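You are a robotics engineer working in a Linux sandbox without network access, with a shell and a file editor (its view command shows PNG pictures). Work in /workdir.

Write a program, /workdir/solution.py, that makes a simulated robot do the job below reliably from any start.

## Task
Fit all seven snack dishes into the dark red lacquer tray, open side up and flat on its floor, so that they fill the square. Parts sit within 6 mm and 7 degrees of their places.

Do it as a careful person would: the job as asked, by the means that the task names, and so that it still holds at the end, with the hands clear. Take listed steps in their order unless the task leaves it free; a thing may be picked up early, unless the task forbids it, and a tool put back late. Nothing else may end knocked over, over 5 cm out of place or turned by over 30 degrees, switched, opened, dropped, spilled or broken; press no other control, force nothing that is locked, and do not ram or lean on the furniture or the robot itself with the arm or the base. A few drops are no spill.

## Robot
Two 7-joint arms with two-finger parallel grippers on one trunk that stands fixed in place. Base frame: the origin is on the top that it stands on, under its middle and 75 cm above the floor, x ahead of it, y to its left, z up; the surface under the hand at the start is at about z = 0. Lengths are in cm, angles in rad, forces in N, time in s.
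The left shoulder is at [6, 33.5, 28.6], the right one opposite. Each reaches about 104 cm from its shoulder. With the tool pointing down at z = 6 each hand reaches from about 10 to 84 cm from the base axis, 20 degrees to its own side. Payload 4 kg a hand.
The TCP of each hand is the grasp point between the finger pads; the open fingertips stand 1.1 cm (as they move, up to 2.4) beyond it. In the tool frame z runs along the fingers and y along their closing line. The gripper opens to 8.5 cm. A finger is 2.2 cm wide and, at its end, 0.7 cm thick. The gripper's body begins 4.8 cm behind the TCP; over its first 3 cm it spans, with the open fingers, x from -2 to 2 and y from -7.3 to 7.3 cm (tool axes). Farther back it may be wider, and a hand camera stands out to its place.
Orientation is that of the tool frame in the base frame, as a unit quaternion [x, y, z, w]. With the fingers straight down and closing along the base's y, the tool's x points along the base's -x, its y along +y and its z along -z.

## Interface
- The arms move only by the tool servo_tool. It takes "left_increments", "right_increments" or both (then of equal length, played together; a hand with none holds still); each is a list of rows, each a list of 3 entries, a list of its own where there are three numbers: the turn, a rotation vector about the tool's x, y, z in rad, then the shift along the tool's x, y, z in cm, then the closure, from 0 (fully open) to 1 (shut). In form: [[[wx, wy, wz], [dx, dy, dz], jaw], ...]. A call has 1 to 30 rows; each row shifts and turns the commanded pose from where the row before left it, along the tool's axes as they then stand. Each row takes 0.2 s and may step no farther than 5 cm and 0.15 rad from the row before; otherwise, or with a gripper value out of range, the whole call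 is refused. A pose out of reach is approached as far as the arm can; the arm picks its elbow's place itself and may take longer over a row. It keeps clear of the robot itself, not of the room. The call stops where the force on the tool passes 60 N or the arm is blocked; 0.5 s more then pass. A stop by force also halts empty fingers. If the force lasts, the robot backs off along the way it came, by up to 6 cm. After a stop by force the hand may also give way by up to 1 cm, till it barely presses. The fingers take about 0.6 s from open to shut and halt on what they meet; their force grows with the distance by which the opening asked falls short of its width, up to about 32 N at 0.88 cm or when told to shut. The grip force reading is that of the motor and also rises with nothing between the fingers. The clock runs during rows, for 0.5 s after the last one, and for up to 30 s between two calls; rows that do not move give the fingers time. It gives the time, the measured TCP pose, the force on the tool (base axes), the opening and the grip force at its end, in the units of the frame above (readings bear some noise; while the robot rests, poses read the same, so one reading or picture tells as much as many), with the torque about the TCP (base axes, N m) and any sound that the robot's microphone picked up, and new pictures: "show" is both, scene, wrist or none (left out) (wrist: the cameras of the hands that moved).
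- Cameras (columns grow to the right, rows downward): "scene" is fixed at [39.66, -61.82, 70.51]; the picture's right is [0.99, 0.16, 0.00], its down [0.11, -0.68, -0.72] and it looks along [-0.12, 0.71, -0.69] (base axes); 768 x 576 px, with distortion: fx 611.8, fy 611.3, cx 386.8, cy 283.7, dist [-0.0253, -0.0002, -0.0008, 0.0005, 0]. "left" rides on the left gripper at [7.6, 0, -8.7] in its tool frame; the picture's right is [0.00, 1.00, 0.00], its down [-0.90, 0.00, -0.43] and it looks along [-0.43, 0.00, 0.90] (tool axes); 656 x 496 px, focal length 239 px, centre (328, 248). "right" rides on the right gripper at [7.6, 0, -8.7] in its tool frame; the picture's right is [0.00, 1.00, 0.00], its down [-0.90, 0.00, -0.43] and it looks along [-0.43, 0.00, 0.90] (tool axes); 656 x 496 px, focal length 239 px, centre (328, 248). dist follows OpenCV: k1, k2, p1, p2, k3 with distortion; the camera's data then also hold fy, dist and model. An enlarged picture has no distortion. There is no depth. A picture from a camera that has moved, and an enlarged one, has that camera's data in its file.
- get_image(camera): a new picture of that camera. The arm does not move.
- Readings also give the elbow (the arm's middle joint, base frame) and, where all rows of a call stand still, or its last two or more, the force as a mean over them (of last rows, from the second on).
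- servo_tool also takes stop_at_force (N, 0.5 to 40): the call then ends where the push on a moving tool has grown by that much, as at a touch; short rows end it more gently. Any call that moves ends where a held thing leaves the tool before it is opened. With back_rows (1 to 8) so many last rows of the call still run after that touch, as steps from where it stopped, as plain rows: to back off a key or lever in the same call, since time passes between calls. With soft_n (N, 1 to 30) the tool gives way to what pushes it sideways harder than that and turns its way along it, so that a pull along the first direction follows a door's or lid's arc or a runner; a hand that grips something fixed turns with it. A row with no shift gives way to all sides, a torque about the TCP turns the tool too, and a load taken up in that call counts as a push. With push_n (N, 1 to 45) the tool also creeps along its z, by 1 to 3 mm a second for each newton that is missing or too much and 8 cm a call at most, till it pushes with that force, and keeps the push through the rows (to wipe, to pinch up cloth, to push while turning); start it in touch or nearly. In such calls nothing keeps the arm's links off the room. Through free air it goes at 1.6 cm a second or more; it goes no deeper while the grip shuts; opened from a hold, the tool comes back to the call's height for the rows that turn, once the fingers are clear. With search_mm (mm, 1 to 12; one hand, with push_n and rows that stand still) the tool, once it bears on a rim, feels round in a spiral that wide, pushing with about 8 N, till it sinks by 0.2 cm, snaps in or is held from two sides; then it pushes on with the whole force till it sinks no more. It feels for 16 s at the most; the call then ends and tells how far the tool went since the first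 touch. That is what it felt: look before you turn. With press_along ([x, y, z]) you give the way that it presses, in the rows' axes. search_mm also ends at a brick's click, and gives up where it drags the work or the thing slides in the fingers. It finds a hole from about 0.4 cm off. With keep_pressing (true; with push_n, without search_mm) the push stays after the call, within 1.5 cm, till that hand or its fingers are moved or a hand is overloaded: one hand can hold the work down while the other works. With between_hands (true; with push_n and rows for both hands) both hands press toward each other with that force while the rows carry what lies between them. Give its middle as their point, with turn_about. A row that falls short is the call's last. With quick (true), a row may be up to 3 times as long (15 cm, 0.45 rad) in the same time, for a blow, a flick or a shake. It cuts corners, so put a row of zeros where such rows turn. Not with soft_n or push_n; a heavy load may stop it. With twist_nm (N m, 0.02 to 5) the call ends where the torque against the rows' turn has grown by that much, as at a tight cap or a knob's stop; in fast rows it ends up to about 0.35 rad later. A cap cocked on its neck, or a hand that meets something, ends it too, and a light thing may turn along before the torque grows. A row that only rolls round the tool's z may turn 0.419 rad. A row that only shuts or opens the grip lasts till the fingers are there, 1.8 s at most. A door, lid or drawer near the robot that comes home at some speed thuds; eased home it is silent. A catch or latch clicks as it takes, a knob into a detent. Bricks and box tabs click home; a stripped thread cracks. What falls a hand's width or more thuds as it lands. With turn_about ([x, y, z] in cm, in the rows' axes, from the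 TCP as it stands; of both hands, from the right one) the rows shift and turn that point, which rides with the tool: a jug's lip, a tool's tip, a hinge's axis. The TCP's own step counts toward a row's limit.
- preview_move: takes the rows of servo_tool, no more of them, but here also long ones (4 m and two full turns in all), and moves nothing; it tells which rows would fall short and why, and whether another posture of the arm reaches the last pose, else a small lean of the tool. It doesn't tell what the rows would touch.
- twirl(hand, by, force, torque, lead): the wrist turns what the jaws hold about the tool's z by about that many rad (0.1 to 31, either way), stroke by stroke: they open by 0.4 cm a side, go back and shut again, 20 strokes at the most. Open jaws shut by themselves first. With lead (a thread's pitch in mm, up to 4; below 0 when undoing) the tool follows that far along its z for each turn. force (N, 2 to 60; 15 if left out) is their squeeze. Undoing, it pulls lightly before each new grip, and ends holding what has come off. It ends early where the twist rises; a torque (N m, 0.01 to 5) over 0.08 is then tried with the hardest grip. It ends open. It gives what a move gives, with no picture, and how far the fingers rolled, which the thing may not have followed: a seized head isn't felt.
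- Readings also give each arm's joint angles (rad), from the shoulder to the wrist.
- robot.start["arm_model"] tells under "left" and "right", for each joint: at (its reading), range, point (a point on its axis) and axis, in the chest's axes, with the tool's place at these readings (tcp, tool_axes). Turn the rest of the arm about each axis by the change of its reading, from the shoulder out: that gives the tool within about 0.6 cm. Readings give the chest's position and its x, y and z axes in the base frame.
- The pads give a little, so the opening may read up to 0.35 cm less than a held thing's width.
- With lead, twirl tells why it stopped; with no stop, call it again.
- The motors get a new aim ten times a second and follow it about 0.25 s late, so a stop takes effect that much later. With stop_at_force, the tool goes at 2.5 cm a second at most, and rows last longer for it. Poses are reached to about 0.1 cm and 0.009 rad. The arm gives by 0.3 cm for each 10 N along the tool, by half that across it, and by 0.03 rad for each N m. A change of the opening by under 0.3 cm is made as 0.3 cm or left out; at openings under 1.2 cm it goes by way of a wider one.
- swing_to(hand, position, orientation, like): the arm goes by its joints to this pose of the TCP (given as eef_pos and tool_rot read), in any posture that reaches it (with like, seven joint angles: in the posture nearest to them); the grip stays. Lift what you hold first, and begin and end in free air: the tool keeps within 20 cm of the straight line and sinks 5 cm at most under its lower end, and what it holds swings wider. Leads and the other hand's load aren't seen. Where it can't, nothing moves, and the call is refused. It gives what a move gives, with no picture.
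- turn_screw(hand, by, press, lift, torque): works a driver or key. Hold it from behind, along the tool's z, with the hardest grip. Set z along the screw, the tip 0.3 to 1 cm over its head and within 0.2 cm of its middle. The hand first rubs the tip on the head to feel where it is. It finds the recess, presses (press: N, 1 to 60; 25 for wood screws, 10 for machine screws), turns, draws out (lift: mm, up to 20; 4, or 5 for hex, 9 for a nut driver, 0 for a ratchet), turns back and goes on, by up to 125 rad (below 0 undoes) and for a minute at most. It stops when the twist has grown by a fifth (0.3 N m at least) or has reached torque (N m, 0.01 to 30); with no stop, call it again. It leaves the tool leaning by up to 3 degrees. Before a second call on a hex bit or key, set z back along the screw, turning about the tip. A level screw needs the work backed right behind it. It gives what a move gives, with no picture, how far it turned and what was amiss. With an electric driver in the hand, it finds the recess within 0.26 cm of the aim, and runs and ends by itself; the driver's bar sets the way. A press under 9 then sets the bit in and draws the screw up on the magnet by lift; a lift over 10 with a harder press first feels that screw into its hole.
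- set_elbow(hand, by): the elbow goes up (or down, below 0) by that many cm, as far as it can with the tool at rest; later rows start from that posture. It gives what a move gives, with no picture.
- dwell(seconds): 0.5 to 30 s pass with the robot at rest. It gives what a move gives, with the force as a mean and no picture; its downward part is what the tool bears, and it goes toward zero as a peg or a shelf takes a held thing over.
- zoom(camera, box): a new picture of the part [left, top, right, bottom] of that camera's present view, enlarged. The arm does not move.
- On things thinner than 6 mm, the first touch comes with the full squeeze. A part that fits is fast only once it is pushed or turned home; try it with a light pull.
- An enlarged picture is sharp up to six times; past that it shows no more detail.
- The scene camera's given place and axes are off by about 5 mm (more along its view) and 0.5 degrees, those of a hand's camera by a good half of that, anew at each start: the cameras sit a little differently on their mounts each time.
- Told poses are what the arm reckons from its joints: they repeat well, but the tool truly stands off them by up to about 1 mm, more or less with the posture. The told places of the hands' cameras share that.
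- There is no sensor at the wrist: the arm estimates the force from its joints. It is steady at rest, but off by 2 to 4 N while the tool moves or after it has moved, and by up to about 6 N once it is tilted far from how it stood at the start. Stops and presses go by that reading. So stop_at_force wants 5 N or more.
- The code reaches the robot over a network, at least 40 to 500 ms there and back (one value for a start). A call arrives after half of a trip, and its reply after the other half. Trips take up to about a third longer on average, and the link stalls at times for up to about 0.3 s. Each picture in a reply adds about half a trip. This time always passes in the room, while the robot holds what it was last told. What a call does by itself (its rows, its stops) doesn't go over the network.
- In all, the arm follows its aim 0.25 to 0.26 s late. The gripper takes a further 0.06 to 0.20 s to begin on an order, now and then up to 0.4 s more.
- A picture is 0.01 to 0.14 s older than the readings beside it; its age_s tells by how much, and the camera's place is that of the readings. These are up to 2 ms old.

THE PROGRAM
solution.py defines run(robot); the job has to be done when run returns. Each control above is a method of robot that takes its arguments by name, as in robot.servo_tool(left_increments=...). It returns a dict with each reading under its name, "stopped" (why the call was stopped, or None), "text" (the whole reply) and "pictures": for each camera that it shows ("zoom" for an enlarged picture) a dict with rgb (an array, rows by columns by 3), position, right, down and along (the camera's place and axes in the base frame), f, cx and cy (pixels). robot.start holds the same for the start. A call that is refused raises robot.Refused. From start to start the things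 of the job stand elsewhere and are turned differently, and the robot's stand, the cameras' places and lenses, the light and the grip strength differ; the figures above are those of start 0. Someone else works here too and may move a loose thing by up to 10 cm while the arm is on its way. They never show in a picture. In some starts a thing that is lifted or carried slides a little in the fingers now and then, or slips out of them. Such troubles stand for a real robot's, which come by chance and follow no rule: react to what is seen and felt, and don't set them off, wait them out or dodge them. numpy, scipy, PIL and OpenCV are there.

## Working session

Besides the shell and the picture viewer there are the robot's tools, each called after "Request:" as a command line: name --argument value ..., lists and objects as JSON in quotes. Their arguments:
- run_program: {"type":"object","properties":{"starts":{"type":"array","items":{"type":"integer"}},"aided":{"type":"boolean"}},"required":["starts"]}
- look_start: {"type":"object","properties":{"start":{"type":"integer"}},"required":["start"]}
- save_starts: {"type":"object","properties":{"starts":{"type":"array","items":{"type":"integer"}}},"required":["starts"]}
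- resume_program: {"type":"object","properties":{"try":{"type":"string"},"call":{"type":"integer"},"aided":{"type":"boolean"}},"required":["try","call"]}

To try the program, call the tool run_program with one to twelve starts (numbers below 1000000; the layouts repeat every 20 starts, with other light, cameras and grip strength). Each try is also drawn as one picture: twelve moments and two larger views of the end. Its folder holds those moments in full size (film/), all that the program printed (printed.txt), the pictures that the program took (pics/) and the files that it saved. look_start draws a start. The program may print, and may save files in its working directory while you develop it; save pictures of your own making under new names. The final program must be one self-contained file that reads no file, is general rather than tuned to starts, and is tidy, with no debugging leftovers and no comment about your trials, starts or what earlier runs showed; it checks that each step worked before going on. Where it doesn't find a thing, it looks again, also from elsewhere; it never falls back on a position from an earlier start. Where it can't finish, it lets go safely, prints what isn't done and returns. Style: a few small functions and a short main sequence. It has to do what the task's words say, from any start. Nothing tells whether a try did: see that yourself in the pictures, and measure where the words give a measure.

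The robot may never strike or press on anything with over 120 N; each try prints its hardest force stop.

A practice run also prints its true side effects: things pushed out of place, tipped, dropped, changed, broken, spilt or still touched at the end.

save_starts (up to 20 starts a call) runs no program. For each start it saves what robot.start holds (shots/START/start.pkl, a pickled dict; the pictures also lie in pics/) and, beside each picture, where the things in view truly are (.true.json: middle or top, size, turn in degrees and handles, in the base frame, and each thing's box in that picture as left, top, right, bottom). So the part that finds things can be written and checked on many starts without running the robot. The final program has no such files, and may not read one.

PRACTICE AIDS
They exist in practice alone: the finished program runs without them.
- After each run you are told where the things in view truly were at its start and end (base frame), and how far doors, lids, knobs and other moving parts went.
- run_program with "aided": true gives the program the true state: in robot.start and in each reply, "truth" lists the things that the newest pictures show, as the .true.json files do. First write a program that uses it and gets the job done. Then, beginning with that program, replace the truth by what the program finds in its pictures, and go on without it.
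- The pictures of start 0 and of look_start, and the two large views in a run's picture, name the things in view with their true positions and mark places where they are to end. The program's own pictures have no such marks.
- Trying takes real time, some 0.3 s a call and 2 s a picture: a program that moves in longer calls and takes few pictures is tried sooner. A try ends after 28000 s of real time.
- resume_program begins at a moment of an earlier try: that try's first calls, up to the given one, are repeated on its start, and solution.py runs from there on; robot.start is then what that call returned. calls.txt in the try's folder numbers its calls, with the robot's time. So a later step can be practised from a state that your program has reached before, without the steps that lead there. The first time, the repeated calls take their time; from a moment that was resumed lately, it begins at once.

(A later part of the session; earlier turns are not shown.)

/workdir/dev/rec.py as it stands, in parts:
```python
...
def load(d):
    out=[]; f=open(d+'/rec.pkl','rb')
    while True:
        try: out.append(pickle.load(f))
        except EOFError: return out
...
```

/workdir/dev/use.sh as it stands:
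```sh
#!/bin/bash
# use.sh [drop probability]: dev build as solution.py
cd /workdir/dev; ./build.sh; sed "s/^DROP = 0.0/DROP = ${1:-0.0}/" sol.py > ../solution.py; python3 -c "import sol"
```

```bash
cd /workdir; cat src/g_table.py src/h_job.py; cat dev/devtail.py
```

```text
# ---------------------------------------------------------------- keeping track

SURE, LIKELY = 0.86, 0.7        # share of a rim that must agree: of a new find, of a thing in its known place
FINE = (0.25, 0.15, 0.15)       # search spans that do not reach a neighbour's rim


class Dish:
    """A dish that is not in its place."""

    def __init__(self, shape, pose):
        self.shape, self.pose = shape, pose


def in_place(slot, pose):
    """Whether a dish at this pose in the tray lies flat on its floor, well within what is allowed."""
    shape, seats = SLOTS[slot]
    errors = [difference(frame(*seat[:2, 3] / SPREAD, TRAY_FLOOR, heading(seat)), pose) for seat in seats]
    return (any(norm(error[:2]) < 0.47 and abs(error[5]) < 0.08 for error in errors)
            and abs(shape.heights(pose) - TRAY_FLOOR).max() < 0.5)


class Table:
    """What is known of the tray and the dishes. `placed` holds, by slot, poses in the tray."""

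    def __init__(self):
        self.tray, self.loose, self.placed, self.lost = None, [], {}, []
        self.cells = at_height(np.mgrid[-12:90:3, -54:84:3].reshape(2, -1).T, DISH_HEIGHT)
        self.unsearched = np.ones(len(self.cells))

    def contents(self, tray=np.eye(4), but=None):
        return [(SLOTS[slot][0], tray @ pose) for slot, pose in self.placed.items() if slot != but]

    def dishes(self, but=None):
        """Shape and pose of all known dishes but one, which is given as a loose dish or as a slot."""
        return [(dish.shape, dish.pose) for dish in self.loose if dish is not but] + self.contents(self.tray, but)

    def things(self, but=None):
        return self.dishes(but) + ([] if self.tray is None else [(TRAY, self.tray)])

    def missing(self):
        return list((Counter(shape for shape, _ in SLOTS) - Counter(shape for shape, _ in self.dishes())).elements())

    def in_the_way(self, dish):
        """Whether a loose dish lies in the tray or on something."""
        return dish.shape.heights(dish.pose).max() > 0.45

    def interest(self):
        """How much it is worth to look at each cell."""
        middle = (35, 0) if self.tray is None else self.tray[:2, 3]
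        return self.unsearched * np.exp(-(norm(self.cells[:, :2] - middle - (8, 8), axis=1) / 36) ** 4)

    def lose(self, shape, pose):
        """Notes where a thing was last seen, so that the search looks there first."""
        LOG('lose', shape.name, pose[:3, 3])
        self.unsearched += 5 * np.exp(-(norm(self.cells - pose[:3, 3], axis=1) / 10) ** 2)
        self.lost.append((shape, pose))

    def take_out(self, slot):
        """Counts a placed dish as loose again."""
        LOG('take out', slot, self.placed[slot][:3, 3])
        self.loose.append(Dish(SLOTS[slot][0], self.tray @ self.placed.pop(slot)))

    def add(self, shape, pose):
        """Takes in a find, unless it is a dish that is known already."""
        if shape not in self.missing() or any(
                other is shape and shape.offset(pose, place) < 2.5 for other, place in self.dishes()):
            return
        LOG('  found', shape.name, pose[:3, 3], heading(pose), pose[2, 2])
        for slot in set(range(len(SLOTS))) - set(self.placed):
            if SLOTS[slot][0] is shape and self.tray is not None and in_place(slot, inv(self.tray) @ pose):
                self.placed[slot] = levelled(inv(self.tray) @ pose, TRAY_FLOOR)
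                return
        self.loose.append(Dish(shape, pose))

    def track_tray(self, view, held=()):
        """Fits the tray with all that sits in it, seeking it anew if need be; tells whether it is seen."""
        rims, others = Rims([(TRAY, np.eye(4)), *self.contents()]), [(d.shape, d.pose) for d in self.loose] + list(held)
        leeway = FLAT if view.camera.calibrated else ROUGH
        if self.tray is not None:
            pose, share = fit([view], rims, self.tray, STEADY if held else leeway, others)
            LOG('  tray', share, difference(self.tray, pose))
            if share > LIKELY:
                self.tray = levelled(pose, 0)
                return True
        found = detect(view, TRAY, 0, leeway, others, self.contents())
        LOG('  tray detect', [round(s, 2) for s, _ in found[:2]])
        if not found or found[0][0] < LIKELY:
            return False
        turns = [levelled(found[0][1], 0) @ frame(yaw=turn * np.pi / 2) for turn in range(4)]
        self.tray = turns[0] if self.tray is None else max(turns, key=lambda pose: pose[:3, 0] @ self.tray[:3, 0])
        return True

    def refit(self, view, shape, pose, but, spans=(0.5, 0.25, 0.15)):
        """A dish's pose in this view, and whether it is there: True, False, or None if the view cannot tell."""
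        rims, others = Rims([(shape, np.eye(4))]), self.dishes(but)
        shown = rims.visible(view, pose, others).mean()
        if shown < 0.3 or norm(view.eye[:2] - pose[:2, 3]) > max(0.88 * view.eye[2], 18):
            return pose, None
        fitted, share = fit([view], rims, pose, FLAT, others, spans)
        LOG('  track', shape.name, shown, share, difference(pose, fitted))
        return (fitted, True) if share > LIKELY else (pose, False if shown > 0.6 and share < 0.5 else None)

    def track_loose(self, view, dish):
        """Refits a loose dish, or drops it from the list if it has gone; tells whether it is seen."""
        dish.pose, there = self.refit(view, dish.shape, dish.pose, dish)
        if there is False:
            self.loose.remove(dish)
            self.lose(dish.shape, dish.pose)
        return there

    def track_placed(self, view, slot):
        shape = SLOTS[slot][0]
        pose, there = self.refit(view, shape, self.tray @ self.placed[slot], slot, FINE)
        self.placed[slot] = levelled(inv(self.tray) @ pose, TRAY_FLOOR)
        if there is False and not self.missing():   # a missing dish may lie on top of this one
            del self.placed[slot]
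            self.lose(shape, pose)
        elif not in_place(slot, self.placed[slot]):
            self.take_out(slot)

    def find(self, view, levels=(0, TRAY_FLOOR)):
        """Seeks the missing dishes, standing on the top or in the tray."""
        for slot, (shape, seats) in enumerate(SLOTS):
            if TRAY_FLOOR in levels and slot not in self.placed and any(shape is lost for lost, _ in self.lost):
                pose, there = self.refit(view, shape, self.tray @ seats[0], None, FINE)
                if there and right_colour(view, shape, pose):
                    self.add(shape, levelled(pose, TRAY_FLOOR))
        for shape, level in product(dict.fromkeys(self.missing()), levels):
            for share, pose in detect(view, shape, level) if shape in self.missing() else ():
                if share > SURE and (TRAY.distance(self.tray, pose[None, :3, 3])[0] < 0) == (level > 0):
                    self.add(shape, levelled(pose, level))

    def update(self, view):
        """Takes in all that a view with an empty hand shows; tells whether the tray is seen."""
        self.unsearched[view.shows(self.cells) & (unit(view.eye - self.cells)[:, 2] > 0.8)] *= 0.2
        tray_seen = self.track_tray(view)
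        if view.camera.calibrated:
            for dish in list(self.loose):
                self.track_loose(view, dish)
            for slot in list(self.placed) if tray_seen else ():
                self.track_placed(view, slot)
            self.find(view, (0, TRAY_FLOOR) if tray_seen else (0,))
        return tray_seen


# ---------------------------------------------------------------- the job

PINCH = frame(z=1.5)                                    # the middle of the pinch in the tool's frame
PINCHED = np.array([0.1, 0.08, 0.5, 0.1, 0.04, 0.015])  # leeway of a dish about it: it may sag and slide down
SLIDES = motion([[0, 0, down, sag, swing, 0] for down, sag, swing in product(
    np.linspace(0, 1.6, 9), np.linspace(-0.3, 0.3, 7), np.linspace(-0.4, 0.4, 9))])
ROUNDS = 30


class GiveUp(Exception):
    """The job cannot be finished."""


class Job:
    """The robot at work. One arm is out at a time; `load` is the shape in its hand with its pose there."""

    def __init__(self, robot):
        self.room, self.table = Room(), Table()
        self.arms = [Arm(robot, hand, self.room) for hand in ("right", "left")]
        self.room.posts = np.array([(0, 0, 5.5)] + [(*arm.shoulder[:2], 4.8) for arm in self.arms])
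        self.arm, self.load, self.gripped, self.penalties = self.arms[0], None, None, defaultdict(float)
        for arm in self.arms:
            view = View(robot.start["pictures"][arm.hand], arm.camera, arm.opening)
            self.room.add(view)
            self.table.track_tray(view)
            arm.set_jaw(AJAR)
        self.arms[1].park()
        self.arm.ready()

    def use(self, arm):
        """Brings this arm out and the other one back."""
        if arm is not self.arm:
            LOG('switch to', arm.hand)
            self.arm.rise(21)
            self.arm.park()
            self.arm = arm
            arm.ready()

    # ---- looking

    def survey(self):
        view = self.arm.look()
        self.table.update(view)
        self.room.add(view, self.table.things())
        return view

    def look_round(self, point, count=2, aside=0):
        """Pictures of a place from above, a quarter turn apart."""
        views = []
        for pose in vantages(self.arm, point, count, aside):
            self.arm.travel(pose)
            views.append(self.arm.look())
        return views

    def calibrate(self):
        """Finds how the camera sits on the hand, from three views of the tray."""
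        camera, table = self.arm.camera, self.table
        views = self.look_round(table.tray[:3, 3], 3)
        table.track_tray(views[-1])
        pose, share = fit(views, Rims([(TRAY, np.eye(4)), *table.contents()]), table.tray, FLAT,
                          spans=(0.9, 0.5, 0.3, 0.15), calibrate=True)
        LOG('calibrate', self.arm.hand, share, pose[:3, 3], difference(np.eye(4), camera.error))
        camera.calibrated = share > SURE
        if not camera.calibrated:
            camera.error = np.eye(4)
            table.lose(TRAY, table.tray)
            self.look_further()
            return
        for view in views:
            table.update(view)
            self.room.add(view, table.things())

    def look_further(self):
        """Looks from where the most is to be gained."""
        poses = np.vstack([viewpoints(point, 24)[::2] for point in product(range(5, 75, 10), range(-35, 75, 10))])
        cells = apply(inv(poses), self.table.cells)
        covered = (abs(cells[..., 0] - 5) < 10) & (abs(cells[..., 1]) < 19)
        gain = covered @ (self.table.interest() * (self.table.cells[:, :2] < self.room.walls).all(1))
        scores = np.array([gain / gain.max() - 0.1 * arm.strain(poses) - 0.02 * arm.twist(poses)
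                           - 0.4 * (arm is not self.arm) for arm in self.arms])
        arm, best = np.unravel_index(scores.argmax(), scores.shape)
        LOG('search', [s.name for s in self.table.missing()], arm, poses[best][:3, 3], heading(poses[best]))
        self.use(self.arms[arm])
        self.arm.travel(poses[best])
        self.survey()

    def look_for_lost(self, shape, pose, all_round):
        """Looks closely where a dish was last seen; it may have fallen and lie tilted."""
        table = self.table
        views = self.look_round(pose[:3, 3], 4, 12) if all_round else self.look_round(pose[:3, 3])
        for view in views:
            table.track_tray(view)
            table.find(view)
        if shape in table.missing():
            share, found = detect_fallen(views, shape, pose[:3, 3], table.things())
            LOG('fallen', shape.name, share, found)
            if share > 0.78:
                table.add(shape, found)
        for view in views:
            table.update(view)

    def search(self):
        """Looks from one place after another till all dishes are known, or one that may cover others."""
        table = self.table
        for turn in range(25):
            table.lost = [(shape, pose) for shape, pose in table.lost if shape in table.missing()]
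            if table.tray is None:
                self.look_further()
            elif not self.arm.camera.calibrated:
                self.calibrate()
            elif not table.missing() or any(map(table.in_the_way, table.loose)):
                return
            elif table.lost and turn % 6 < 2:
                self.look_for_lost(*table.lost[-1 - turn // 6 % len(table.lost)], turn % 2)
            else:
                self.look_further()
        raise GiveUp("not found: " + ", ".join(shape.name for shape in table.missing() or [TRAY]))

    def inspect(self):
        """Checks from two sides that all dishes lie flat and in their places."""
        table = self.table
        views = self.look_round(table.tray[:3, 3], 2, 9)
        if not all([table.update(view) for view in views]):
            table.lose(TRAY, table.tray)
            self.look_further()
            return False
        for slot in list(table.placed):
            shape = SLOTS[slot][0]
            pose, share = fit(views, Rims([(shape, np.eye(4))]), table.tray @ table.placed[slot],
                              LOOSE / 4, table.dishes(slot), FINE)
            LOG('inspect', slot, share, difference(table.tray @ table.placed[slot], pose))
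            if share < 0.6 or not in_place(slot, inv(table.tray) @ pose):
                del table.placed[slot]
                table.lose(shape, pose)
        return len(table.placed) == len(SLOTS)

    # ---- deciding

    def pick_costs(self, dish):
        shape, others = dish.shape, self.table.things(but=dish)
        common = GRIPS[shape][1] + finger_costs(shape, dish.pose, others)
        return {arm: common + reach_costs(arm, shape, dish.pose) + self.penalties[arm, shape] for arm in self.arms}

    def next_step(self):
        """Plans the rest of the job; while the tray is empty, the pattern may lie four ways."""
        table = self.table
        picks = {dish: self.pick_costs(dish) for dish in table.loose}
        urgent = frozenset(filter(table.in_the_way, table.loose))
        trays = [table.tray @ frame(yaw=turn * np.pi / 2) for turn in range(1 if table.placed else 4)]
        plans = [plan(self.arms, self.arm, tray, table.placed, picks, urgent) for tray in trays]
        best = np.argmin([cost for cost, _ in plans])
        table.tray, step = trays[best], plans[best][1][0]
        LOG('plan', [round(c, 1) for c, _ in plans], [(s.dish.shape.name, s.slot, s.arm.hand[0], round(s.cost, 1)) for s in plans[best][1]])
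        if step.cost < IMPOSSIBLE and all(gap_between(step.dish.shape, table.tray @ step.seat, other.shape, other.pose) > 0.1
                                          for other in urgent - {step.dish}):
            return step
        arm, costs = min(picks[step.dish].items(), key=lambda item: item[1].min())
        if costs.min() >= IMPOSSIBLE:
            raise GiveUp(f"the {step.dish.shape.name} dish cannot be reached")
        return step._replace(arm=arm, grip=costs.argmin(), seat=None)

    def free_spot(self, lean=np.eye(4)):
        """A pose on the bare top for the held dish, from where it can well be taken to the tray."""
        (shape, held), arm, table = self.load, self.arm, self.table
        spots = np.array([frame(x, y, 0, turn * np.pi / 4) for x in range(6, 80, 3) for y in range(-42, 70, 3) for turn in range(8)])
        outlines = apply(spots, shape.outline[::3])
        gaps = np.min([other.distance(pose, outlines).min(1) for other, pose in table.things()], axis=0)
        costs = (arm.strain(spots @ lean @ inv(held)) + ramp(gaps, 4, 1.5) + ramp(self.room.clearance(outlines).min(1), 5, 1.5)
                 + ramp(self.room.bare(outlines).mean(1), 0.95, 0.6) + 0.03 * norm(spots[:, :3, 3] - arm.pose[:3, 3], axis=1))
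        order = np.argsort(costs)
        order = [i for i in order[:max((costs < IMPOSSIBLE).sum(), 1)][:400:8]
                 if all(gap_between(shape, spots[i], *thing) > 1 for thing in table.things())] or order[:1]
        dishes = [Dish(shape, spots[i]) for i in order]
        later = [plan(self.arms, arm, table.tray, table.placed, {dish: self.pick_costs(dish)})[0] for dish in dishes]
        return dishes[np.argmin(costs[order] + later)].pose

    # ---- handling

    def see_load(self, view):
        """Refits the pinched dish in the tool's frame; tells whether it is seen there."""
        shape, pinch, gripped = self.load[0], self.arm.pose @ PINCH, inv(PINCH) @ self.gripped
        rims, last = Rims([(shape, gripped)]), self.load_pose() @ inv(gripped)
        fits = [fit([view], rims, pinch, PINCHED, start=start) for start in [last, *promising([view], rims, pinch @ SLIDES, 3)]]
        pose, share = max(fits, key=lambda item: item[1] - 0.03 * norm(difference(last, item[0])))
        LOG('  held', share, difference(pinch, pose), 'SLID' * int(norm(difference(last, pose)[:3]) > 0.3 or share < 0.7))
        if share > 0.6:
            self.load = shape, inv(self.arm.pose) @ pose @ gripped
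        return share > 0.6

    def load_pose(self):
        return self.arm.pose @ self.load[1]

    def tool_for(self, pose):
        """The tool pose that brings the pinched dish to this pose."""
        return pose @ inv(self.load[1])

    def pick(self, dish, grip):
        """Pinches a dish and lifts it; tells whether it hangs well in the fingers."""
        arm, table, planned = self.arm, self.table, dish.pose
        if not arm.travel(dish.pose @ frame(z=HOVER) @ grip):
            return False
        self.survey()
        if dish not in table.loose or dish.shape.offset(dish.pose, planned) > 1.5:
            return False
        arm.move(dish.pose @ frame(z=2.7) @ grip)
        if not table.track_loose(arm.look(), dish):
            self.doubt(dish)
            return False
        arm.move(dish.pose @ frame(z=2.2) @ grip)
        if not arm.feel(dish.pose @ grip, 8):
            self.doubt(dish)
            return False
        arm.set_jaw(SHUT)
        LOG('gripped', arm.opening, difference(dish.pose @ grip, arm.pose))
        table.loose.remove(dish)
        self.gripped = inv(arm.pose) @ dish.pose
        self.load = dish.shape, self.gripped
        return (arm.holding() and arm.move(raised(arm.aim, CARRY - dish.shape.heights(dish.pose).min()), pace=1.2)
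                and self.see_load(arm.look()))

    def doubt(self, dish):
        """Backs off from a dish that is not where it was taken to be."""
        self.arm.move(dish.pose @ frame(z=HOVER) @ inv(dish.pose) @ self.arm.aim)
        if dish in self.table.loose:
            self.table.loose.remove(dish)
            self.table.lose(dish.shape, dish.pose)

    def carry(self, pose):
        """Brings the pinched dish, level and low, over this pose."""
        if self.load_pose()[2, 2] < 0.995 and not self.arm.move(self.tool_for(levelled(self.load_pose(), CARRY))):
            return False
        return self.arm.travel(self.tool_for(levelled(pose, CARRY)), self.load, self.table.dishes())

    def line_up(self, seat):
        """Holds the pinched dish just over its seat, as seen in one picture with the tray."""
        arm, table = self.arm, self.table
        for _ in range(6):
            view = arm.look()
            if not self.see_load(view) or not table.track_tray(view, [(self.load[0], self.load_pose())]):
                return False
            goal = self.tool_for(table.tray @ seat @ frame(z=DISH_HEIGHT + 0.5))
            error = difference(arm.aim, goal)
            LOG('line up', error, difference(arm.aim, arm.pose))
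            if not (self.carry(table.tray @ seat) if norm(error[:3]) > 3 else arm.move(goal, pace=1.0)):
                return False
            if norm(error[:3]) < 0.2 and norm(error[3:]) < 0.02:
                return True
        return False

    def place(self, slot, seat):
        """Carries the dish to its slot and sets it down; lets go only if it stands on the tray's floor."""
        arm, table, shape = self.arm, self.table, self.load[0]
        neighbours = [(other, table.placed.get(key, seats[0])) for key, (other, seats) in enumerate(SLOTS) if key != slot]
        seat = best_seat(shape, seat, neighbours)
        LOG('seat', seat[:2, 3], min(gap_between(shape, seat, *n) for n in neighbours))
        if not self.carry(table.tray @ seat):
            return False
        for _ in range(3):
            if not self.line_up(seat):
                return False
            arm.feel(self.tool_for(table.tray @ seat @ frame(z=-0.2)), 6)
            seen = self.see_load(arm.look())
            pose = inv(table.tray) @ self.load_pose()
            LOG('down', difference(seat, pose), shape.heights(pose).max())
            if seen and shape.heights(pose).max() < TRAY_FLOOR + 1.2:
                table.placed[slot] = levelled(pose, TRAY_FLOOR)
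                self.let_go()
                self.survey()
                return slot in table.placed
            if not arm.move(raised(arm.aim, CARRY - shape.heights(pose).min()), pace=1.0):
                return False
        return False

    def let_go(self):
        self.load = None
        self.arm.set_jaw(AJAR)
        self.arm.move(raised(self.arm.aim, HOVER), pace=1.5)

    def put_aside(self):
        """Sets the dish down on the bare top if it is still in the fingers, and notes where to seek it."""
        arm, shape = self.arm, self.load[0]
        arm.set_jaw(SHUT)
        if arm.holding():
            spot = self.free_spot()
            LOG('put aside', spot[:3, 3], heading(spot))
            arm.move(raised(arm.aim, max(CARRY - shape.heights(self.load_pose()).min(), 0)), pace=1.0)
            self.carry(spot)
        if arm.holding():
            self.see_load(arm.look())
            arm.feel(self.tool_for(levelled(self.load_pose(), -0.5)), 7)
        self.table.lose(shape, self.load_pose())
        self.let_go()

    def turn_up(self, dish):
        """Lifts a dish that stands on its side, and lets it tip onto its underside on the bare top."""
        shape, tools = dish.shape, grips_across(dish.shape, dish.pose)
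        costs = np.array([arm.strain(tools) + 0.1 * np.arange(len(tools)) + (arm is not self.arm) for arm in self.arms])
        index, grip = np.unravel_index(costs.argmin(), costs.shape)
        LOG('turn up', shape.name, dish.pose[:3, 2], dish.pose[:3, 3], costs.min())
        if costs.min() >= IMPOSSIBLE:
            raise GiveUp(f"the {shape.name} dish lies on its side out of reach")
        self.use(self.arms[index])
        arm, spot = self.arm, dish.pose
        self.table.loose.remove(dish)
        arm.jaw = WIDE
        if arm.travel(tools[grip] @ frame(z=-HOVER)) and arm.move(tools[grip] @ frame(z=-2.5)) and arm.feel(tools[grip], 8):
            arm.set_jaw(SHUT)
        if abs(arm.opening - DISH_HEIGHT) < 0.6:
            self.load = shape, inv(arm.pose) @ dish.pose
            lean = motion(np.r_[0, 0, 0, 0.95 * unit(np.cross(dish.pose[2, :3], [0, 0, 1]))])
            lean = raised(lean, -shape.heights(lean).min())
            spot = self.free_spot(lean)
            arm.move(raised(arm.aim, CARRY), pace=1.2)
            arm.travel(self.tool_for(raised(spot @ lean, CARRY)), self.load)
            arm.feel(self.tool_for(raised(spot @ lean, -0.5)), 6)
        self.load = None
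        arm.set_jaw(WIDE)
        arm.move(arm.aim @ frame(z=-HOVER), pace=0.5)
        arm.set_jaw(AJAR)
        self.table.lose(shape, spot)

    def transfer(self, step):
        """Takes one dish to its slot or, if that cannot be done in one go, to a better place on the top."""
        LOG('transfer', step.dish.shape.name, step.slot, step.arm.hand, step.grip, step.cost, step.seat is None)
        self.use(step.arm)
        if not self.arm.camera.calibrated:
            return
        grips = GRIPS[step.dish.shape][0]
        done = self.pick(step.dish, grips[step.grip]) and step.seat is not None and self.place(step.slot, step.seat)
        if self.load:
            self.put_aside()
        if not done:
            key = step.arm, step.dish.shape
            self.penalties[key] += (0.4 + self.penalties[key]) * (norm(grips - grips[step.grip], axis=(1, 2)) < 1)


def run(robot):
    robot = WRAP(robot)  # LOG(
    job = Job(robot)
    try:
        for _ in range(ROUNDS):
            job.search()
            upright = [dish for dish in job.table.loose if dish.pose[2, 2] < 0.66]
            if upright:
                job.turn_up(upright[0])
            elif job.table.loose:
                job.transfer(job.next_step())
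            elif job.inspect():
                print("Done: all seven dishes sit in the tray.")
                break
        else:
            raise GiveUp("too many attempts failed")
    except (GiveUp, robot.Refused) as reason:
        if job.load:
            job.put_aside()
        print(f"Not done: {len(job.table.placed)} of {len(SLOTS)} dishes sit in the tray; {reason}.")
    job.arm.rise(21)


import pickle as _pickle, time as _time
DROP = 0.0
_F = []
_N = [0, 0.0]
def _fmt(a):
    if isinstance(a, np.ndarray): return np.array2string(a, precision=3, suppress_small=True, max_line_width=250)
    if isinstance(a, (float, np.floating)): return '%.3f' % a
    return str(a).replace('np.float64', '')
def LOG(*a):
    if not _F: _F.append(open('log.txt', 'w'))
    _F[0].write('%d|%.0f ' % tuple(_N) + ' '.join(map(_fmt, a)) + '\n'); _F[0].flush()
class WRAP:
    def __init__(s, r): s.r, s.start, s.Refused, s.rec = r, r.start, r.Refused, open('rec.pkl', 'wb'); s.keep('start', {}, r.start); s.held = None; s.drops = 0; s.rng = np.random.default_rng(int(abs(r.start['left_eef_pos'][0] * 100 + r.start['pictures']['left']['rgb'][:9].sum())))
    def job(s):
        import sys
        f = sys._getframe()
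        while not isinstance(f.f_locals.get('job'), Job): f = f.f_back
        return f.f_locals['job']
    def keep(s, name, kw, o):
        o = dict(o)
        if 'pictures' in o: o['pictures'] = {k: {a: b for a, b in p.items() if a != 'rgb'} for k, p in o['pictures'].items()}
        _pickle.dump((name, kw, o), s.rec); s.rec.flush()
    def __getattr__(s, name):
        def call(**kw):
            if DROP and name == 'servo_tool' and 'stop_at_force' not in kw:
                key = [k for k in kw if 'incr' in k][0]; rows = kw[key]; h = key.split('_')[0]
                n = s.rng.integers(1, len(rows) + 1); Z = [0, 0, 0]; hit = s.rng.random() < DROP
                if DROP < 0 and s.held == h and s.job().load:
                    job = s.job(); P = job.arm.aim; hit = False
                    fine = [[list(np.array(r[0]) / 4), list(np.array(r[1]) / 4), r[2]] for r in rows for _ in range(4)]
                    for k, r in enumerate(fine[:100]):
                        P = P @ motion(r[1] + r[0]); c = (P @ job.load[1])[None, :3, 3]
                        d = min([TRAY.distance(job.table.tray, c)[0] + 9 * (s.rng.random() < .7)] + [9], key=abs)
                        e = min([sh.distance(p, c)[0] for sh, p in job.table.dishes()] + [9])
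                        if (abs(d) < .5 or 0 < e < 1.2) and c[0, 2] > 4.3 and s.drops < 6 and s.rng.random() < -DROP:
                            hit = True; rows = rows[:k // 4] + fine[k // 4 * 4:k + 1]; n = len(rows); s.drops += 1; break
                if rows[-1][2] == 1 and s.held == h and sum(norm(r[1]) for r in rows) > .5 and hit:
                    s.held = None
                    LOG('DROP injected after row', n, len(rows))
                    raw(**{key: rows[:n] + [[Z, Z, .8]] * 4})
                    o = dict(raw(**{key: [[Z, Z, 1.0]]})); o['stopped'] = 'dropped'
                    s.held = None
                    return o
                o = raw(**kw); s.held = h if rows[-1][2] == 1 and .18 < o[h + '_opening'] < .7 else None
                return o
            return raw(**kw)
        def raw(**kw):
            _N[0] += 1
            try: o = getattr(s.r, name)(**kw)
            except s.Refused as e:
                LOG('REFUSED', name, e); s.keep(name, kw, {'refused': str(e)}); raise
            _N[1] = o.get('time', _N[1]); s.keep(name, kw, o)
            if o.get('stopped'): LOG('STOPPED', name, o['stopped'])
            if 'sound' in o or 'heard' in o.get('text', ''): LOG('SOUND', o.get('sound'))
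            return o
        return call
```

```bash
cd /workdir; dev/use.sh 0.0; cat dev/sm.py; cat dev/lg.sh; ls runs | tail -30; df -h /workdir | tail -1
```

```text
"""summary of runs: python3 sm.py 008"""
from rp import *
import sys
def judge(T):
    T=[t for t in T if 'dish' in t['name'] or 'tray' in t['name']]
    P=[(truepose(t),t) for t in T]; tray=[p for (s,p),t in P if s is TRAY][0]; best=None
    for q in range(4):
        tr=tray@frame(yaw=q*np.pi/2); rows=[]
        for (s,p),t in P:
            if s is TRAY: continue
            es=[difference(tr@frame(*seat[:2,3]/SPREAD,.7,heading(seat)),p) for sh,seats in SLOTS if sh is s for seat in seats]
            e=min(es,key=lambda e:norm(e[:3])+abs(e[5])); rows.append((norm(e[:2]),abs(np.degrees(e[5])),abs(e[2]),t.get('tilt',0)))
        m=np.max(rows,0)
        if best is None or m[0]<best[0]: best=m
    return best,len(P)-1
if __name__=='__main__':
  for d in sorted(glob.glob(f'/workdir/runs/{sys.argv[1]}*')):
    R=load(d); L=open(d+'/log.txt').read().splitlines()
    out=open(d+'/printed.txt').read().strip()[-200:]
    T=[o['truth'] for n,k,o in R if 'truth' in o]
    s=''
    if T:
        m,n=judge(T[-1]); s=f'n={n} maxerr {m[0]:.2f}cm {m[1]:.1f}deg z{m[2]:.1f} tilt{m[3]}'
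    print('==',os.path.basename(d),len(R),'calls',L[-1].split()[0],s,out)
    for l in L:
        if re.search(r'\d (lose|take out|put aside|turn up|fallen|REFUSED|SOUND|DROP)|SLID|STOPPED(?!.*as much as was asked)',l): print('    ',l[:170])
        m=re.search(r' down \[(.*?)\] (\S+)',l)
        if m and float(m[2])>1.2: print('    ',l[:170])
#!/bin/bash
# lg.sh RUN from to [exclude]
awk -F'|' -v a=$2 -v b=$3 '$1+0>=a && $1+0<=b' /workdir/runs/$1/log.txt | grep -vE "${4:-  tray|  track|plan|raise}" | sed 's/  */ /g' | cut -c1-${5:-120}
005_start13
005_start2
005_start29
005_start36
005_start4
005_start5
005_start8
006_start0
007_start0
007_start1
008_start0
008_start17
008_start2
008_start4
009_start0
009_start17
009_start3
009_start6
010_start10
010_start7
010_start8
010_start9
011_start11
011_start12
011_start14
011_start15
012_start11
012_start12
012_start14
012_start15
/dev/vda        252G  2.6G   79G   4% /
```

Request:
run_program --starts '[16,18,19,1,2,4]' --aided true

```text
start 16: the program ran to its end; ended at 252 s after 185 calls; force stops 0; side effects: none; picture: runs/013_start16/film.png
truly, at the start (base frame, cm): lacquer tray middle [22.9, -3.3, 0.9], turned -89.0 degrees; large triangular dish middle [19.5, 17.3, 1.4], turned 1.0 degrees; large triangular dish middle [32.2, 33.2, 1.4], turned 3.0 degrees; small triangular dish middle [17.0, -21.7, 1.4], turned 125.0 degrees; square dish middle [34.0, -22.6, 1.4], turned -87.0 degrees; small triangular dish middle [45.6, -26.7, 1.4], turned 170.0 degrees; slanted dish middle [45.9, 3.4, 1.4], turned -176.0 degrees; medium triangular dish middle [45.2, -9.2, 1.4], turned -136.0 degrees; red hot pot middle [25.7, -40.5, 3.2], turned 0.0 degrees; fuel cup middle [39.7, -53.5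, 1.9], turned 90.0 degrees
truly, at the end (base frame, cm): lacquer tray middle [22.9, -3.3, 0.9], turned -89.0 degrees; large triangular dish middle [28.5, -3.2, 2.1], turned 91.0 degrees; large triangular dish middle [23.0, 2.3, 2.1], turned -179.0 degrees; small triangular dish middle [23.1, -6.2, 2.1], turned 1.0 degrees; square dish middle [17.7, -3.4, 2.1], turned -134.0 degrees; small triangular dish middle [14.8, 1.9, 2.1], turned -90.0 degrees; slanted dish middle [25.6, -11.2, 2.1], turned 1.0 degrees; medium triangular dish middle [15.2, -11.3, 2.1], turned 136.0 degrees; red hot pot middle [25.7, -40.5, 3.2], turned 0.0 degrees
Done: all seven dishes sit in the tray.

start 18: the program ran to its end; ended at 262 s after 190 calls; force stops 0; side effects: none; picture: runs/013_start18/film.png
truly, at the start (base frame, cm): lacquer tray middle [28.6, -4.9, 0.9], turned -88.0 degrees; large triangular dish middle [36.9, 16.8, 1.4], turned -6.0 degrees; large triangular dish middle [37.1, 32.2, 1.4], turned 176.0 degrees; small triangular dish middle [19.8, -24.7, 1.4], turned 143.0 degrees; square dish middle [38.7, -23.3, 1.4], turned -128.0 degrees; small triangular dish middle [49.7, -7.8, 1.4], turned -107.0 degrees; slanted dish middle [61.5, -1.5, 1.4], turned -172.0 degrees; medium triangular dish middle [61.8, -13.2, 1.4], turned 150.0 degrees; red hot pot middle [35.7, -40.5, 3.2], turned 0.0 degrees
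truly, at the end (base frame, cm): lacquer tray middle [28.6, -4.9, 0.9], turned -88.0 degrees; large triangular dish middle [23.2, -5.3, 2.1], turned -88.0 degrees; large triangular dish middle [28.8, -10.6, 2.1], turned 2.0 degrees; small triangular dish middle [36.9, -9.8, 2.1], turned 93.0 degrees; square dish middle [33.8, -4.8, 2.1], turned -43.0 degrees; small triangular dish middle [28.4, -2.1, 2.1], turned -177.0 degrees; slanted dish middle [25.7, 2.9, 2.1], turned 2.0 degrees; medium triangular dish middle [36.0, 3.0, 2.1], turned -43.0 degrees
Done: all seven dishes sit in the tray.

start 19: the program ran to its end; ended at 333 s after 202 calls; force stops 0; side effects: none; picture: runs/013_start19/film.png
truly, at the start (base frame, cm): lacquer tray middle [26.7, -3.5, 0.9], turned -90.0 degrees; large triangular dish middle [27.0, 15.4, 1.4], turned 5.0 degrees; large triangular dish middle [35.9, 33.8, 1.4], turned 31.0 degrees; small triangular dish middle [11.8, -21.5, 1.4], turned 157.0 degrees; square dish middle [29.1, -23.2, 1.4], turned 33.0 degrees; small triangular dish middle [52.6, -5.3, 1.4], turned -53.0 degrees; slanted dish middle [48.6, 8.7, 1.4], turned -100.0 degrees; medium triangular dish middle [56.6, -20.4, 1.4], turned -90.0 degrees; red hot pot middle [30.7, -40.5, 3.2], turned 0.0 degrees
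truly, at the end (base frame, cm): lacquer tray middle [26.7, -3.5, 0.9], turned -90.0 degrees; large triangular dish middle [32.2, -3.4, 2.1], turned 90.0 degrees; large triangular dish middle [26.7, -9.0, 2.1], turned 0.0 degrees; small triangular dish middle [23.9, -3.7, 2.1], turned -91.0 degrees; square dish middle [26.7, 1.6, 2.1], turned 135.0 degrees; small triangular dish middle [31.9, 4.5, 2.1], turned -180.0 degrees; slanted dish middle [18.7, -6.3, 2.1], turned -91.0 degrees; medium triangular dish middle [19.1, 4.4, 2.1], turned 45.0 degrees
Done: all seven dishes sit in the tray.

start 1: the program ran to its end; ended at 351 s after 235 calls; force stops 0; side effects: none; picture: runs/013_start1/film.png
truly, at the start (base frame, cm): lacquer tray middle [31.7, -3.5, 0.9], turned -90.0 degrees; large triangular dish middle [34.3, 19.8, 1.4], turned 1.0 degrees; large triangular dish middle [48.8, 31.4, 1.4], turned -180.0 degrees; small triangular dish middle [22.6, -23.7, 1.4], turned -133.0 degrees; square dish middle [44.1, -22.7, 1.4], turned -107.0 degrees; small triangular dish middle [59.3, -22.3, 1.4], turned -19.0 degrees; slanted dish middle [58.3, 13.2, 1.4], turned -172.0 degrees; medium triangular dish middle [54.6, -0.5, 1.4], turned -180.0 degrees; red hot pot middle [35.7, -40.5, 3.2], turned 0.0 degrees
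truly, at the end (base frame, cm): lacquer tray middle [31.7, -3.5, 0.9], turned -90.0 degrees; large triangular dish middle [31.8, 2.1, 2.1], turned 180.0 degrees; large triangular dish middle [37.3, -3.5, 2.1], turned 90.0 degrees; small triangular dish middle [31.8, -6.3, 2.1], turned 0.0 degrees; square dish middle [26.6, -3.5, 2.1], turned 45.0 degrees; small triangular dish middle [23.7, 1.9, 2.1], turned -90.0 degrees; slanted dish middle [34.4, -11.4, 2.1], turned 0.0 degrees; medium triangular dish middle [24.2, -11.3, 2.1], turned 135.0 degrees
Done: all seven dishes sit in the tray.

start 2: the program ran to its end; ended at 323 s after 199 calls; force stops 0; side effects: none; picture: runs/013_start2/film.png
truly, at the start (base frame, cm): lacquer tray middle [21.0, -3.6, 0.9], turned -90.0 degrees; large triangular dish middle [27.2, 15.6, 1.4], turned -5.0 degrees; large triangular dish middle [27.4, 35.4, 1.4], turned -71.0 degrees; small triangular dish middle [-1.5, -14.5, 1.4], turned 24.0 degrees; square dish middle [26.2, -23.1, 1.4], turned -121.0 degrees; small triangular dish middle [51.0, -19.8, 1.4], turned 105.0 degrees; slanted dish middle [46.6, 16.5, 1.4], turned 138.0 degrees; medium triangular dish middle [46.8, -2.1, 1.4], turned -178.0 degrees; red hot pot middle [25.7, -40.5, 3.2], turned 0.0 degrees
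truly, at the end (base frame, cm): lacquer tray middle [21.0, -3.6, 0.9], turned -90.0 degrees; large triangular dish middle [15.7, -3.7, 2.1], turned -89.0 degrees; large triangular dish middle [20.9, 2.0, 2.1], turned -180.0 degrees; small triangular dish middle [23.8, -3.5, 2.1], turned 90.0 degrees; square dish middle [21.1, -8.9, 2.1], turned 46.0 degrees; small triangular dish middle [15.8, -11.7, 2.1], turned 0.0 degrees; slanted dish middle [28.9, -0.8, 2.1], turned 91.0 degrees; medium triangular dish middle [28.9, -11.3, 2.1], turned -135.0 degrees; red hot pot middle [25.7, -40.5, 3.2], turned 0.0 degrees
Done: all seven dishes sit in the tray.

start 4: the program ran to its end; ended at 284 s after 203 calls; force stops 0; side effects: none; picture: runs/013_start4/film.png
truly, at the start (base frame, cm): lacquer tray middle [20.5, -4.5, 0.9], turned -87.0 degrees; large triangular dish middle [16.7, 17.9, 1.4], turned -7.0 degrees; large triangular dish middle [26.9, 35.6, 1.4], turned -5.0 degrees; small triangular dish middle [2.8, -12.2, 1.4], turned -47.0 degrees; square dish middle [33.0, -23.9, 1.4], turned -67.0 degrees; small triangular dish middle [50.0, -16.9, 1.4], turned -143.0 degrees; slanted dish middle [37.7, 21.5, 1.4], turned 23.0 degrees; medium triangular dish middle [48.9, 0.5, 1.4], turned 7.0 degrees
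truly, at the end (base frame, cm): lacquer tray middle [20.5, -4.5, 0.9], turned -87.0 degrees; large triangular dish middle [15.1, -4.8, 2.1], turned -86.0 degrees; large triangular dish middle [20.3, 0.9, 2.1], turned -176.0 degrees; small triangular dish middle [15.6, -12.9, 2.1], turned 3.0 degrees; square dish middle [20.8, -9.7, 2.1], turned -132.0 degrees; small triangular dish middle [23.3, -4.2, 2.1], turned 94.0 degrees; slanted dish middle [28.4, -1.3, 2.1], turned 93.0 degrees; medium triangular dish middle [28.7, -11.9, 2.1], turned -132.0 degrees; red hot pot middle [25.7, -40.5, 3.2], turned 0.0 degrees
Done: all seven dishes sit in the tray.
```

```bash
cd /workdir/dev; python3 sm.py 013
```

```text
== 013_start1 236 calls 234|349 n=7 maxerr 0.25cm 0.0deg z0.0 tilt0.0 Done: all seven dishes sit in the tray.
     50|78 put aside [12.  6.  0.] 1.571
     54|86 lose small [11.812  5.959 -0.11 ]
     91|134   held 1.000 [ 0.048 -0.015  0.55   0.022  0.014  0.003] SLID
     95|143   held 1.000 [ 0.089 -0.082  0.864  0.05   0.021  0.004] SLID
     148|221   held 1.000 [-0.061 -0.108  0.58   0.028 -0.001  0.009] SLID
== 013_start16 186 calls 184|250 n=7 maxerr 0.30cm 1.0deg z0.0 tilt0.0 Done: all seven dishes sit in the tray.
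== 013_start18 191 calls 189|260 n=7 maxerr 0.34cm 1.0deg z0.0 tilt0.0 Done: all seven dishes sit in the tray.
     52|83 lose small [ 20.28  -24.027  -0.027]
== 013_start19 203 calls 201|330 n=7 maxerr 0.28cm 1.0deg z0.0 tilt0.0 Done: all seven dishes sit in the tray.
     15|32 lose large [27.149 13.905 -0.004]
     84|151 STOPPED servo_tool stopped in row 8 (left hand): the held thing left the tool; the commanded pose is now the measured one
     85|152 lose large [31.49   9.982  4.608]
     101|177   held 1.000 [ 0.011  0.006  0.669 -0.003 -0.03  -0.002] SLID
     125|216   held 1.000 [ 0.01  -0.06   0.379  0.016  0.008  0.004] SLID
== 013_start2 200 calls 198|321 n=7 maxerr 0.25cm 1.0deg z0.0 tilt0.0 Done: all seven dishes sit in the tray.
     65|107 STOPPED servo_tool stopped in row 5 (right hand): the held thing left the tool; the commanded pose is now the measured one
     66|108 lose large [25.86  34.818  4.698]
     89|152   held 1.000 [-0.028  0.009  0.438  0.003 -0.013 -0.006] SLID
     142|238   held 0.917 [ 0.071  0.031  0.763  0.002 -0.025  0.001] SLID
== 013_start4 204 calls 202|282 n=7 maxerr 0.31cm 1.0deg z0.0 tilt0.0 Done: all seven dishes sit in the tray.
     64|109 lose square [ 32.919 -23.776  -0.01 ]
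```

View /workdir/runs/013_start19/film.png

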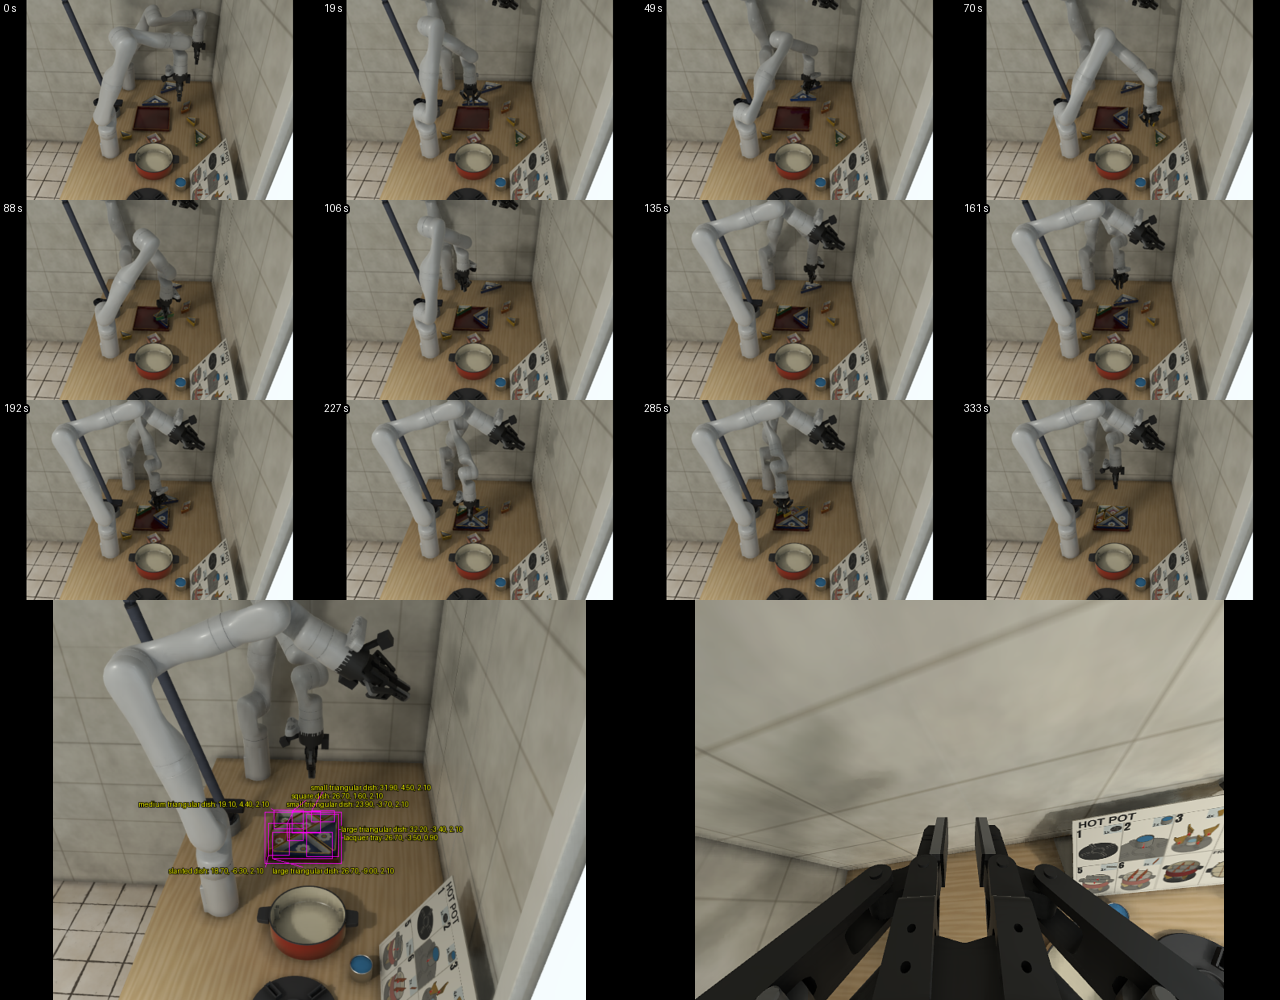

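```bash
cd /workdir; ls start0 start0/pics runs/013_start19 runs/013_start19/film; python3 - <<'E'
import json,glob
f=sorted(glob.glob('/workdir/shots/0/pics/*.true.json'))
print(f)
for x in f[:3]:
    d=json.load(open(x)); print(x); print(json.dumps(d)[:1800])
E
```

```text
runs/013_start19:
calls.txt
film
film.png
log.txt
pics
printed.txt
rec.pkl
solution.py

runs/013_start19/film:
00_0s.png
01_19s.png
02_49s.png
03_70s.png
04_88s.png
05_106s.png
06_135s.png
07_161s.png
08_192s.png
09_227s.png
10_285s.png
11_333s.png

start0:
pics

start0/pics:
000_left.json
000_left.png
000_right.json
000_right.png
000_scene.json
000_scene.png
['/workdir/shots/0/pics/000_left.true.json', '/workdir/shots/0/pics/000_right.true.json', '/workdir/shots/0/pics/000_scene.true.json']
/workdir/shots/0/pics/000_left.true.json
{"time_s": 0.0, "things": [{"name": "lacquer tray", "centre": [29.1, -4.3, 0.9], "size": [22.5, 22.5, 1.8], "yaw": -88.0, "tilt": 0, "foot_top_z": [0.0, 1.8], "box": [0, 0, 232, 192]}, {"name": "large triangular dish", "centre": [40.6, 15.1, 1.4], "size": [18.2, 9.8, 2.8], "yaw": 9.0, "tilt": 0, "foot_top_z": [0.0, 2.8], "box": [228, 125, 316, 253]}, {"name": "large triangular dish", "centre": [47.3, 34.0, 1.4], "size": [18.2, 9.8, 2.8], "yaw": 155.0, "tilt": 0, "foot_top_z": [0.0, 2.8], "box": [379, 190, 472, 290]}, {"name": "small triangular dish", "centre": [11.4, -15.5, 1.4], "size": [7.8, 4.6, 2.8], "yaw": -21.0, "tilt": 0, "foot_top_z": [0.0, 2.8]}, {"name": "square dish", "centre": [31.8, -23.3, 1.4], "size": [7.1, 7.1, 2.8], "yaw": 134.0, "tilt": 0, "foot_top_z": [0.0, 2.8], "box": [0, 102, 29, 161]}, {"name": "small triangular dish", "centre": [57.3, -14.0, 1.4], "size": [7.8, 4.6, 2.8], "yaw": -105.0, "tilt": 0, "foot_top_z": [0.0, 2.8], "box": [93, 269, 152, 302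]}, {"name": "slanted dish", "centre": [60.2, 7.1, 1.4], "size": [13.0, 5.0, 2.8], "yaw": 106.0, "tilt": 0, "foot_top_z": [0.0, 2.8], "box": [234, 283, 286, 318]}, {"name": "medium triangular dish", "centre": [47.1, -8.8, 1.4], "size": [12.1, 6.8, 2.8], "yaw": -85.0, "tilt": 0, "foot_top_z": [0.0, 2.8], "box": [81, 207, 170, 255]}, {"name": "red hot pot", "centre": [35.7, -40.5, 3.2], "size": [26.4, 20.1, 6.4], "yaw": 0.0, "tilt": 0, "foot_top_z": [0.0, 6.4]}]}
/workdir/shots/0/pics/000_right.true.json
{"time_s": 0.0, "things": [{"name": "lacquer tray", "centre": [29.1, -4.3, 0.9], "size": [22.5, 22.5, 1.8], "yaw": -88.0, "tilt": 0, "foot_top_z": [0.0, 1.8], "box": [309, 0, 500, 169]}, {"name": "large triangular dish", "centre": [40.6, 15.1, 1.4], "size": [18.2, 9.8, 2.8], "yaw": 9.0, "tilt": 0, "foot_top_z": [0.0, 2.8], "box": [473, 104, 556, 230]}, {"name": "large triangular dish", "centre": [47.3, 34.0, 1.4], "size": [18.2, 9.8, 2.8], "yaw": 155.0, "tilt": 0, "foot_top_z": [0.0, 2.8], "box": [581, 176, 656, 268]}, {"name": "small triangular dish", "centre": [11.4, -15.5, 1.4], "size": [7.8, 4.6, 2.8], "yaw": -21.0, "tilt": 0, "foot_top_z": [0.0, 2.8]}, {"name": "square dish", "centre": [31.8, -23.3, 1.4], "size": [7.1, 7.1, 2.8], "yaw": 134.0, "tilt": 0, "foot_top_z": [0.0, 2.8], "box": [219, 56, 292, 139]}, {"name": "small triangular dish", "centre": [57.3, -14.0, 1.4], "size": [7.8, 4.6, 2.8], "yaw": -105.0, "tilt": 0, "foot_top_z": [0.0, 2.8], "box": [306, 246, 349, 277]}, {"name": "slanted dish", "centre": [60.2, 7.1, 1.4], "size": [13.0, 5.0, 2.8], "yaw": 106.0, "tilt": 0, "foot_top_z": [0.0, 2.8], "box": [401, 261, 477, 293]}, {"name": "medium triangular dish", "centre": [47.1, -8.8, 1.4], "size": [12.1, 6.8, 2.8], "yaw": -85.0, "tilt": 0, "foot_top_z": [0.0, 2.8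], "box": [318, 185, 396, 231]}, {"name": "red hot pot", "centre": [35.7, -40.5, 3.2], "size": [26.4, 20.1, 6.4], "yaw": 0.0, "tilt": 0, "foot_top_z": [0.0, 6.4], "box": [26, 0, 216, 228]}]}
/workdir/shots/0/pics/000_scene.true.json
{"time_s": 0.0, "things": [{"name": "lacquer tray", "centre": [29.1, -4.3, 0.9], "size": [22.5, 22.5, 1.8], "yaw": -88.0, "tilt": 0, "foot_top_z": [0.0, 1.8], "box": [283, 287, 458, 427]}, {"name": "large triangular dish", "centre": [40.6, 15.1, 1.4], "size": [18.2, 9.8, 2.8], "yaw": 9.0, "tilt": 0, "foot_top_z": [0.0, 2.8], "box": [412, 245, 525, 295]}, {"name": "large triangular dish", "centre": [47.3, 34.0, 1.4], "size": [18.2, 9.8, 2.8], "yaw": 155.0, "tilt": 0, "foot_top_z": [0.0, 2.8], "box": [477, 174, 564, 221]}, {"name": "small triangular dish", "centre": [11.4, -15.5, 1.4], "size": [7.8, 4.6, 2.8], "yaw": -21.0, "tilt": 0, "foot_top_z": [0.0, 2.8], "box": [204, 377, 253, 422]}, {"name": "square dish", "centre": [31.8, -23.3, 1.4], "size": [7.1, 7.1, 2.8], "yaw": 134.0, "tilt": 0, "foot_top_z": [0.0, 2.8], "box": [335, 430, 411, 507]}, {"name": "small triangular dish", "centre": [57.3, -14.0, 1.4], "size": [7.8, 4.6, 2.8], "yaw": -105.0, "tilt": 0, "foot_top_z": [0.0, 2.8], "box": [554, 400, 598, 457]}, {"name": "slanted dish", "centre": [60.2, 7.1, 1.4], "size": [13.0, 5.0, 2.8], "yaw": 106.0, "tilt": 0, "foot_top_z": [0.0, 2.8], "box": [568, 282, 613, 356]}, {"name": "medium triangular dish", "centre": [47.1, -8.8, 1.4], "size": [12.1, 6.8, 2.8], "yaw": -85.0, "tilt": 0, "foot_top_z": [0.0, 2.8], "box": [474, 349, 527, 431]}, {"name": "red hot pot", "centre": [35.7, -40.5, 3.2], "size": [26.4, 20.1, 6.4], "yaw": 0.0, "tilt": 0, "foot_top_z": [0.0, 6.4], "box": [253, 506, 477, 581]}]}
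```

```bash
cd /workdir; python3 - <<'E'
from PIL import Image
a=Image.open('start0/pics/000_right.png'); print(a.size)
b=Image.open('runs/013_start19/film.png').crop((200,740,480,900)).resize((980,560),Image.LANCZOS)
m=Image.new('RGB',(a.size[0]+980,560)); m.paste(a,(0,0)); m.paste(b,(a.size[0],0)); m.save('dev/m.png')
E
```

```text
(656, 496)
```

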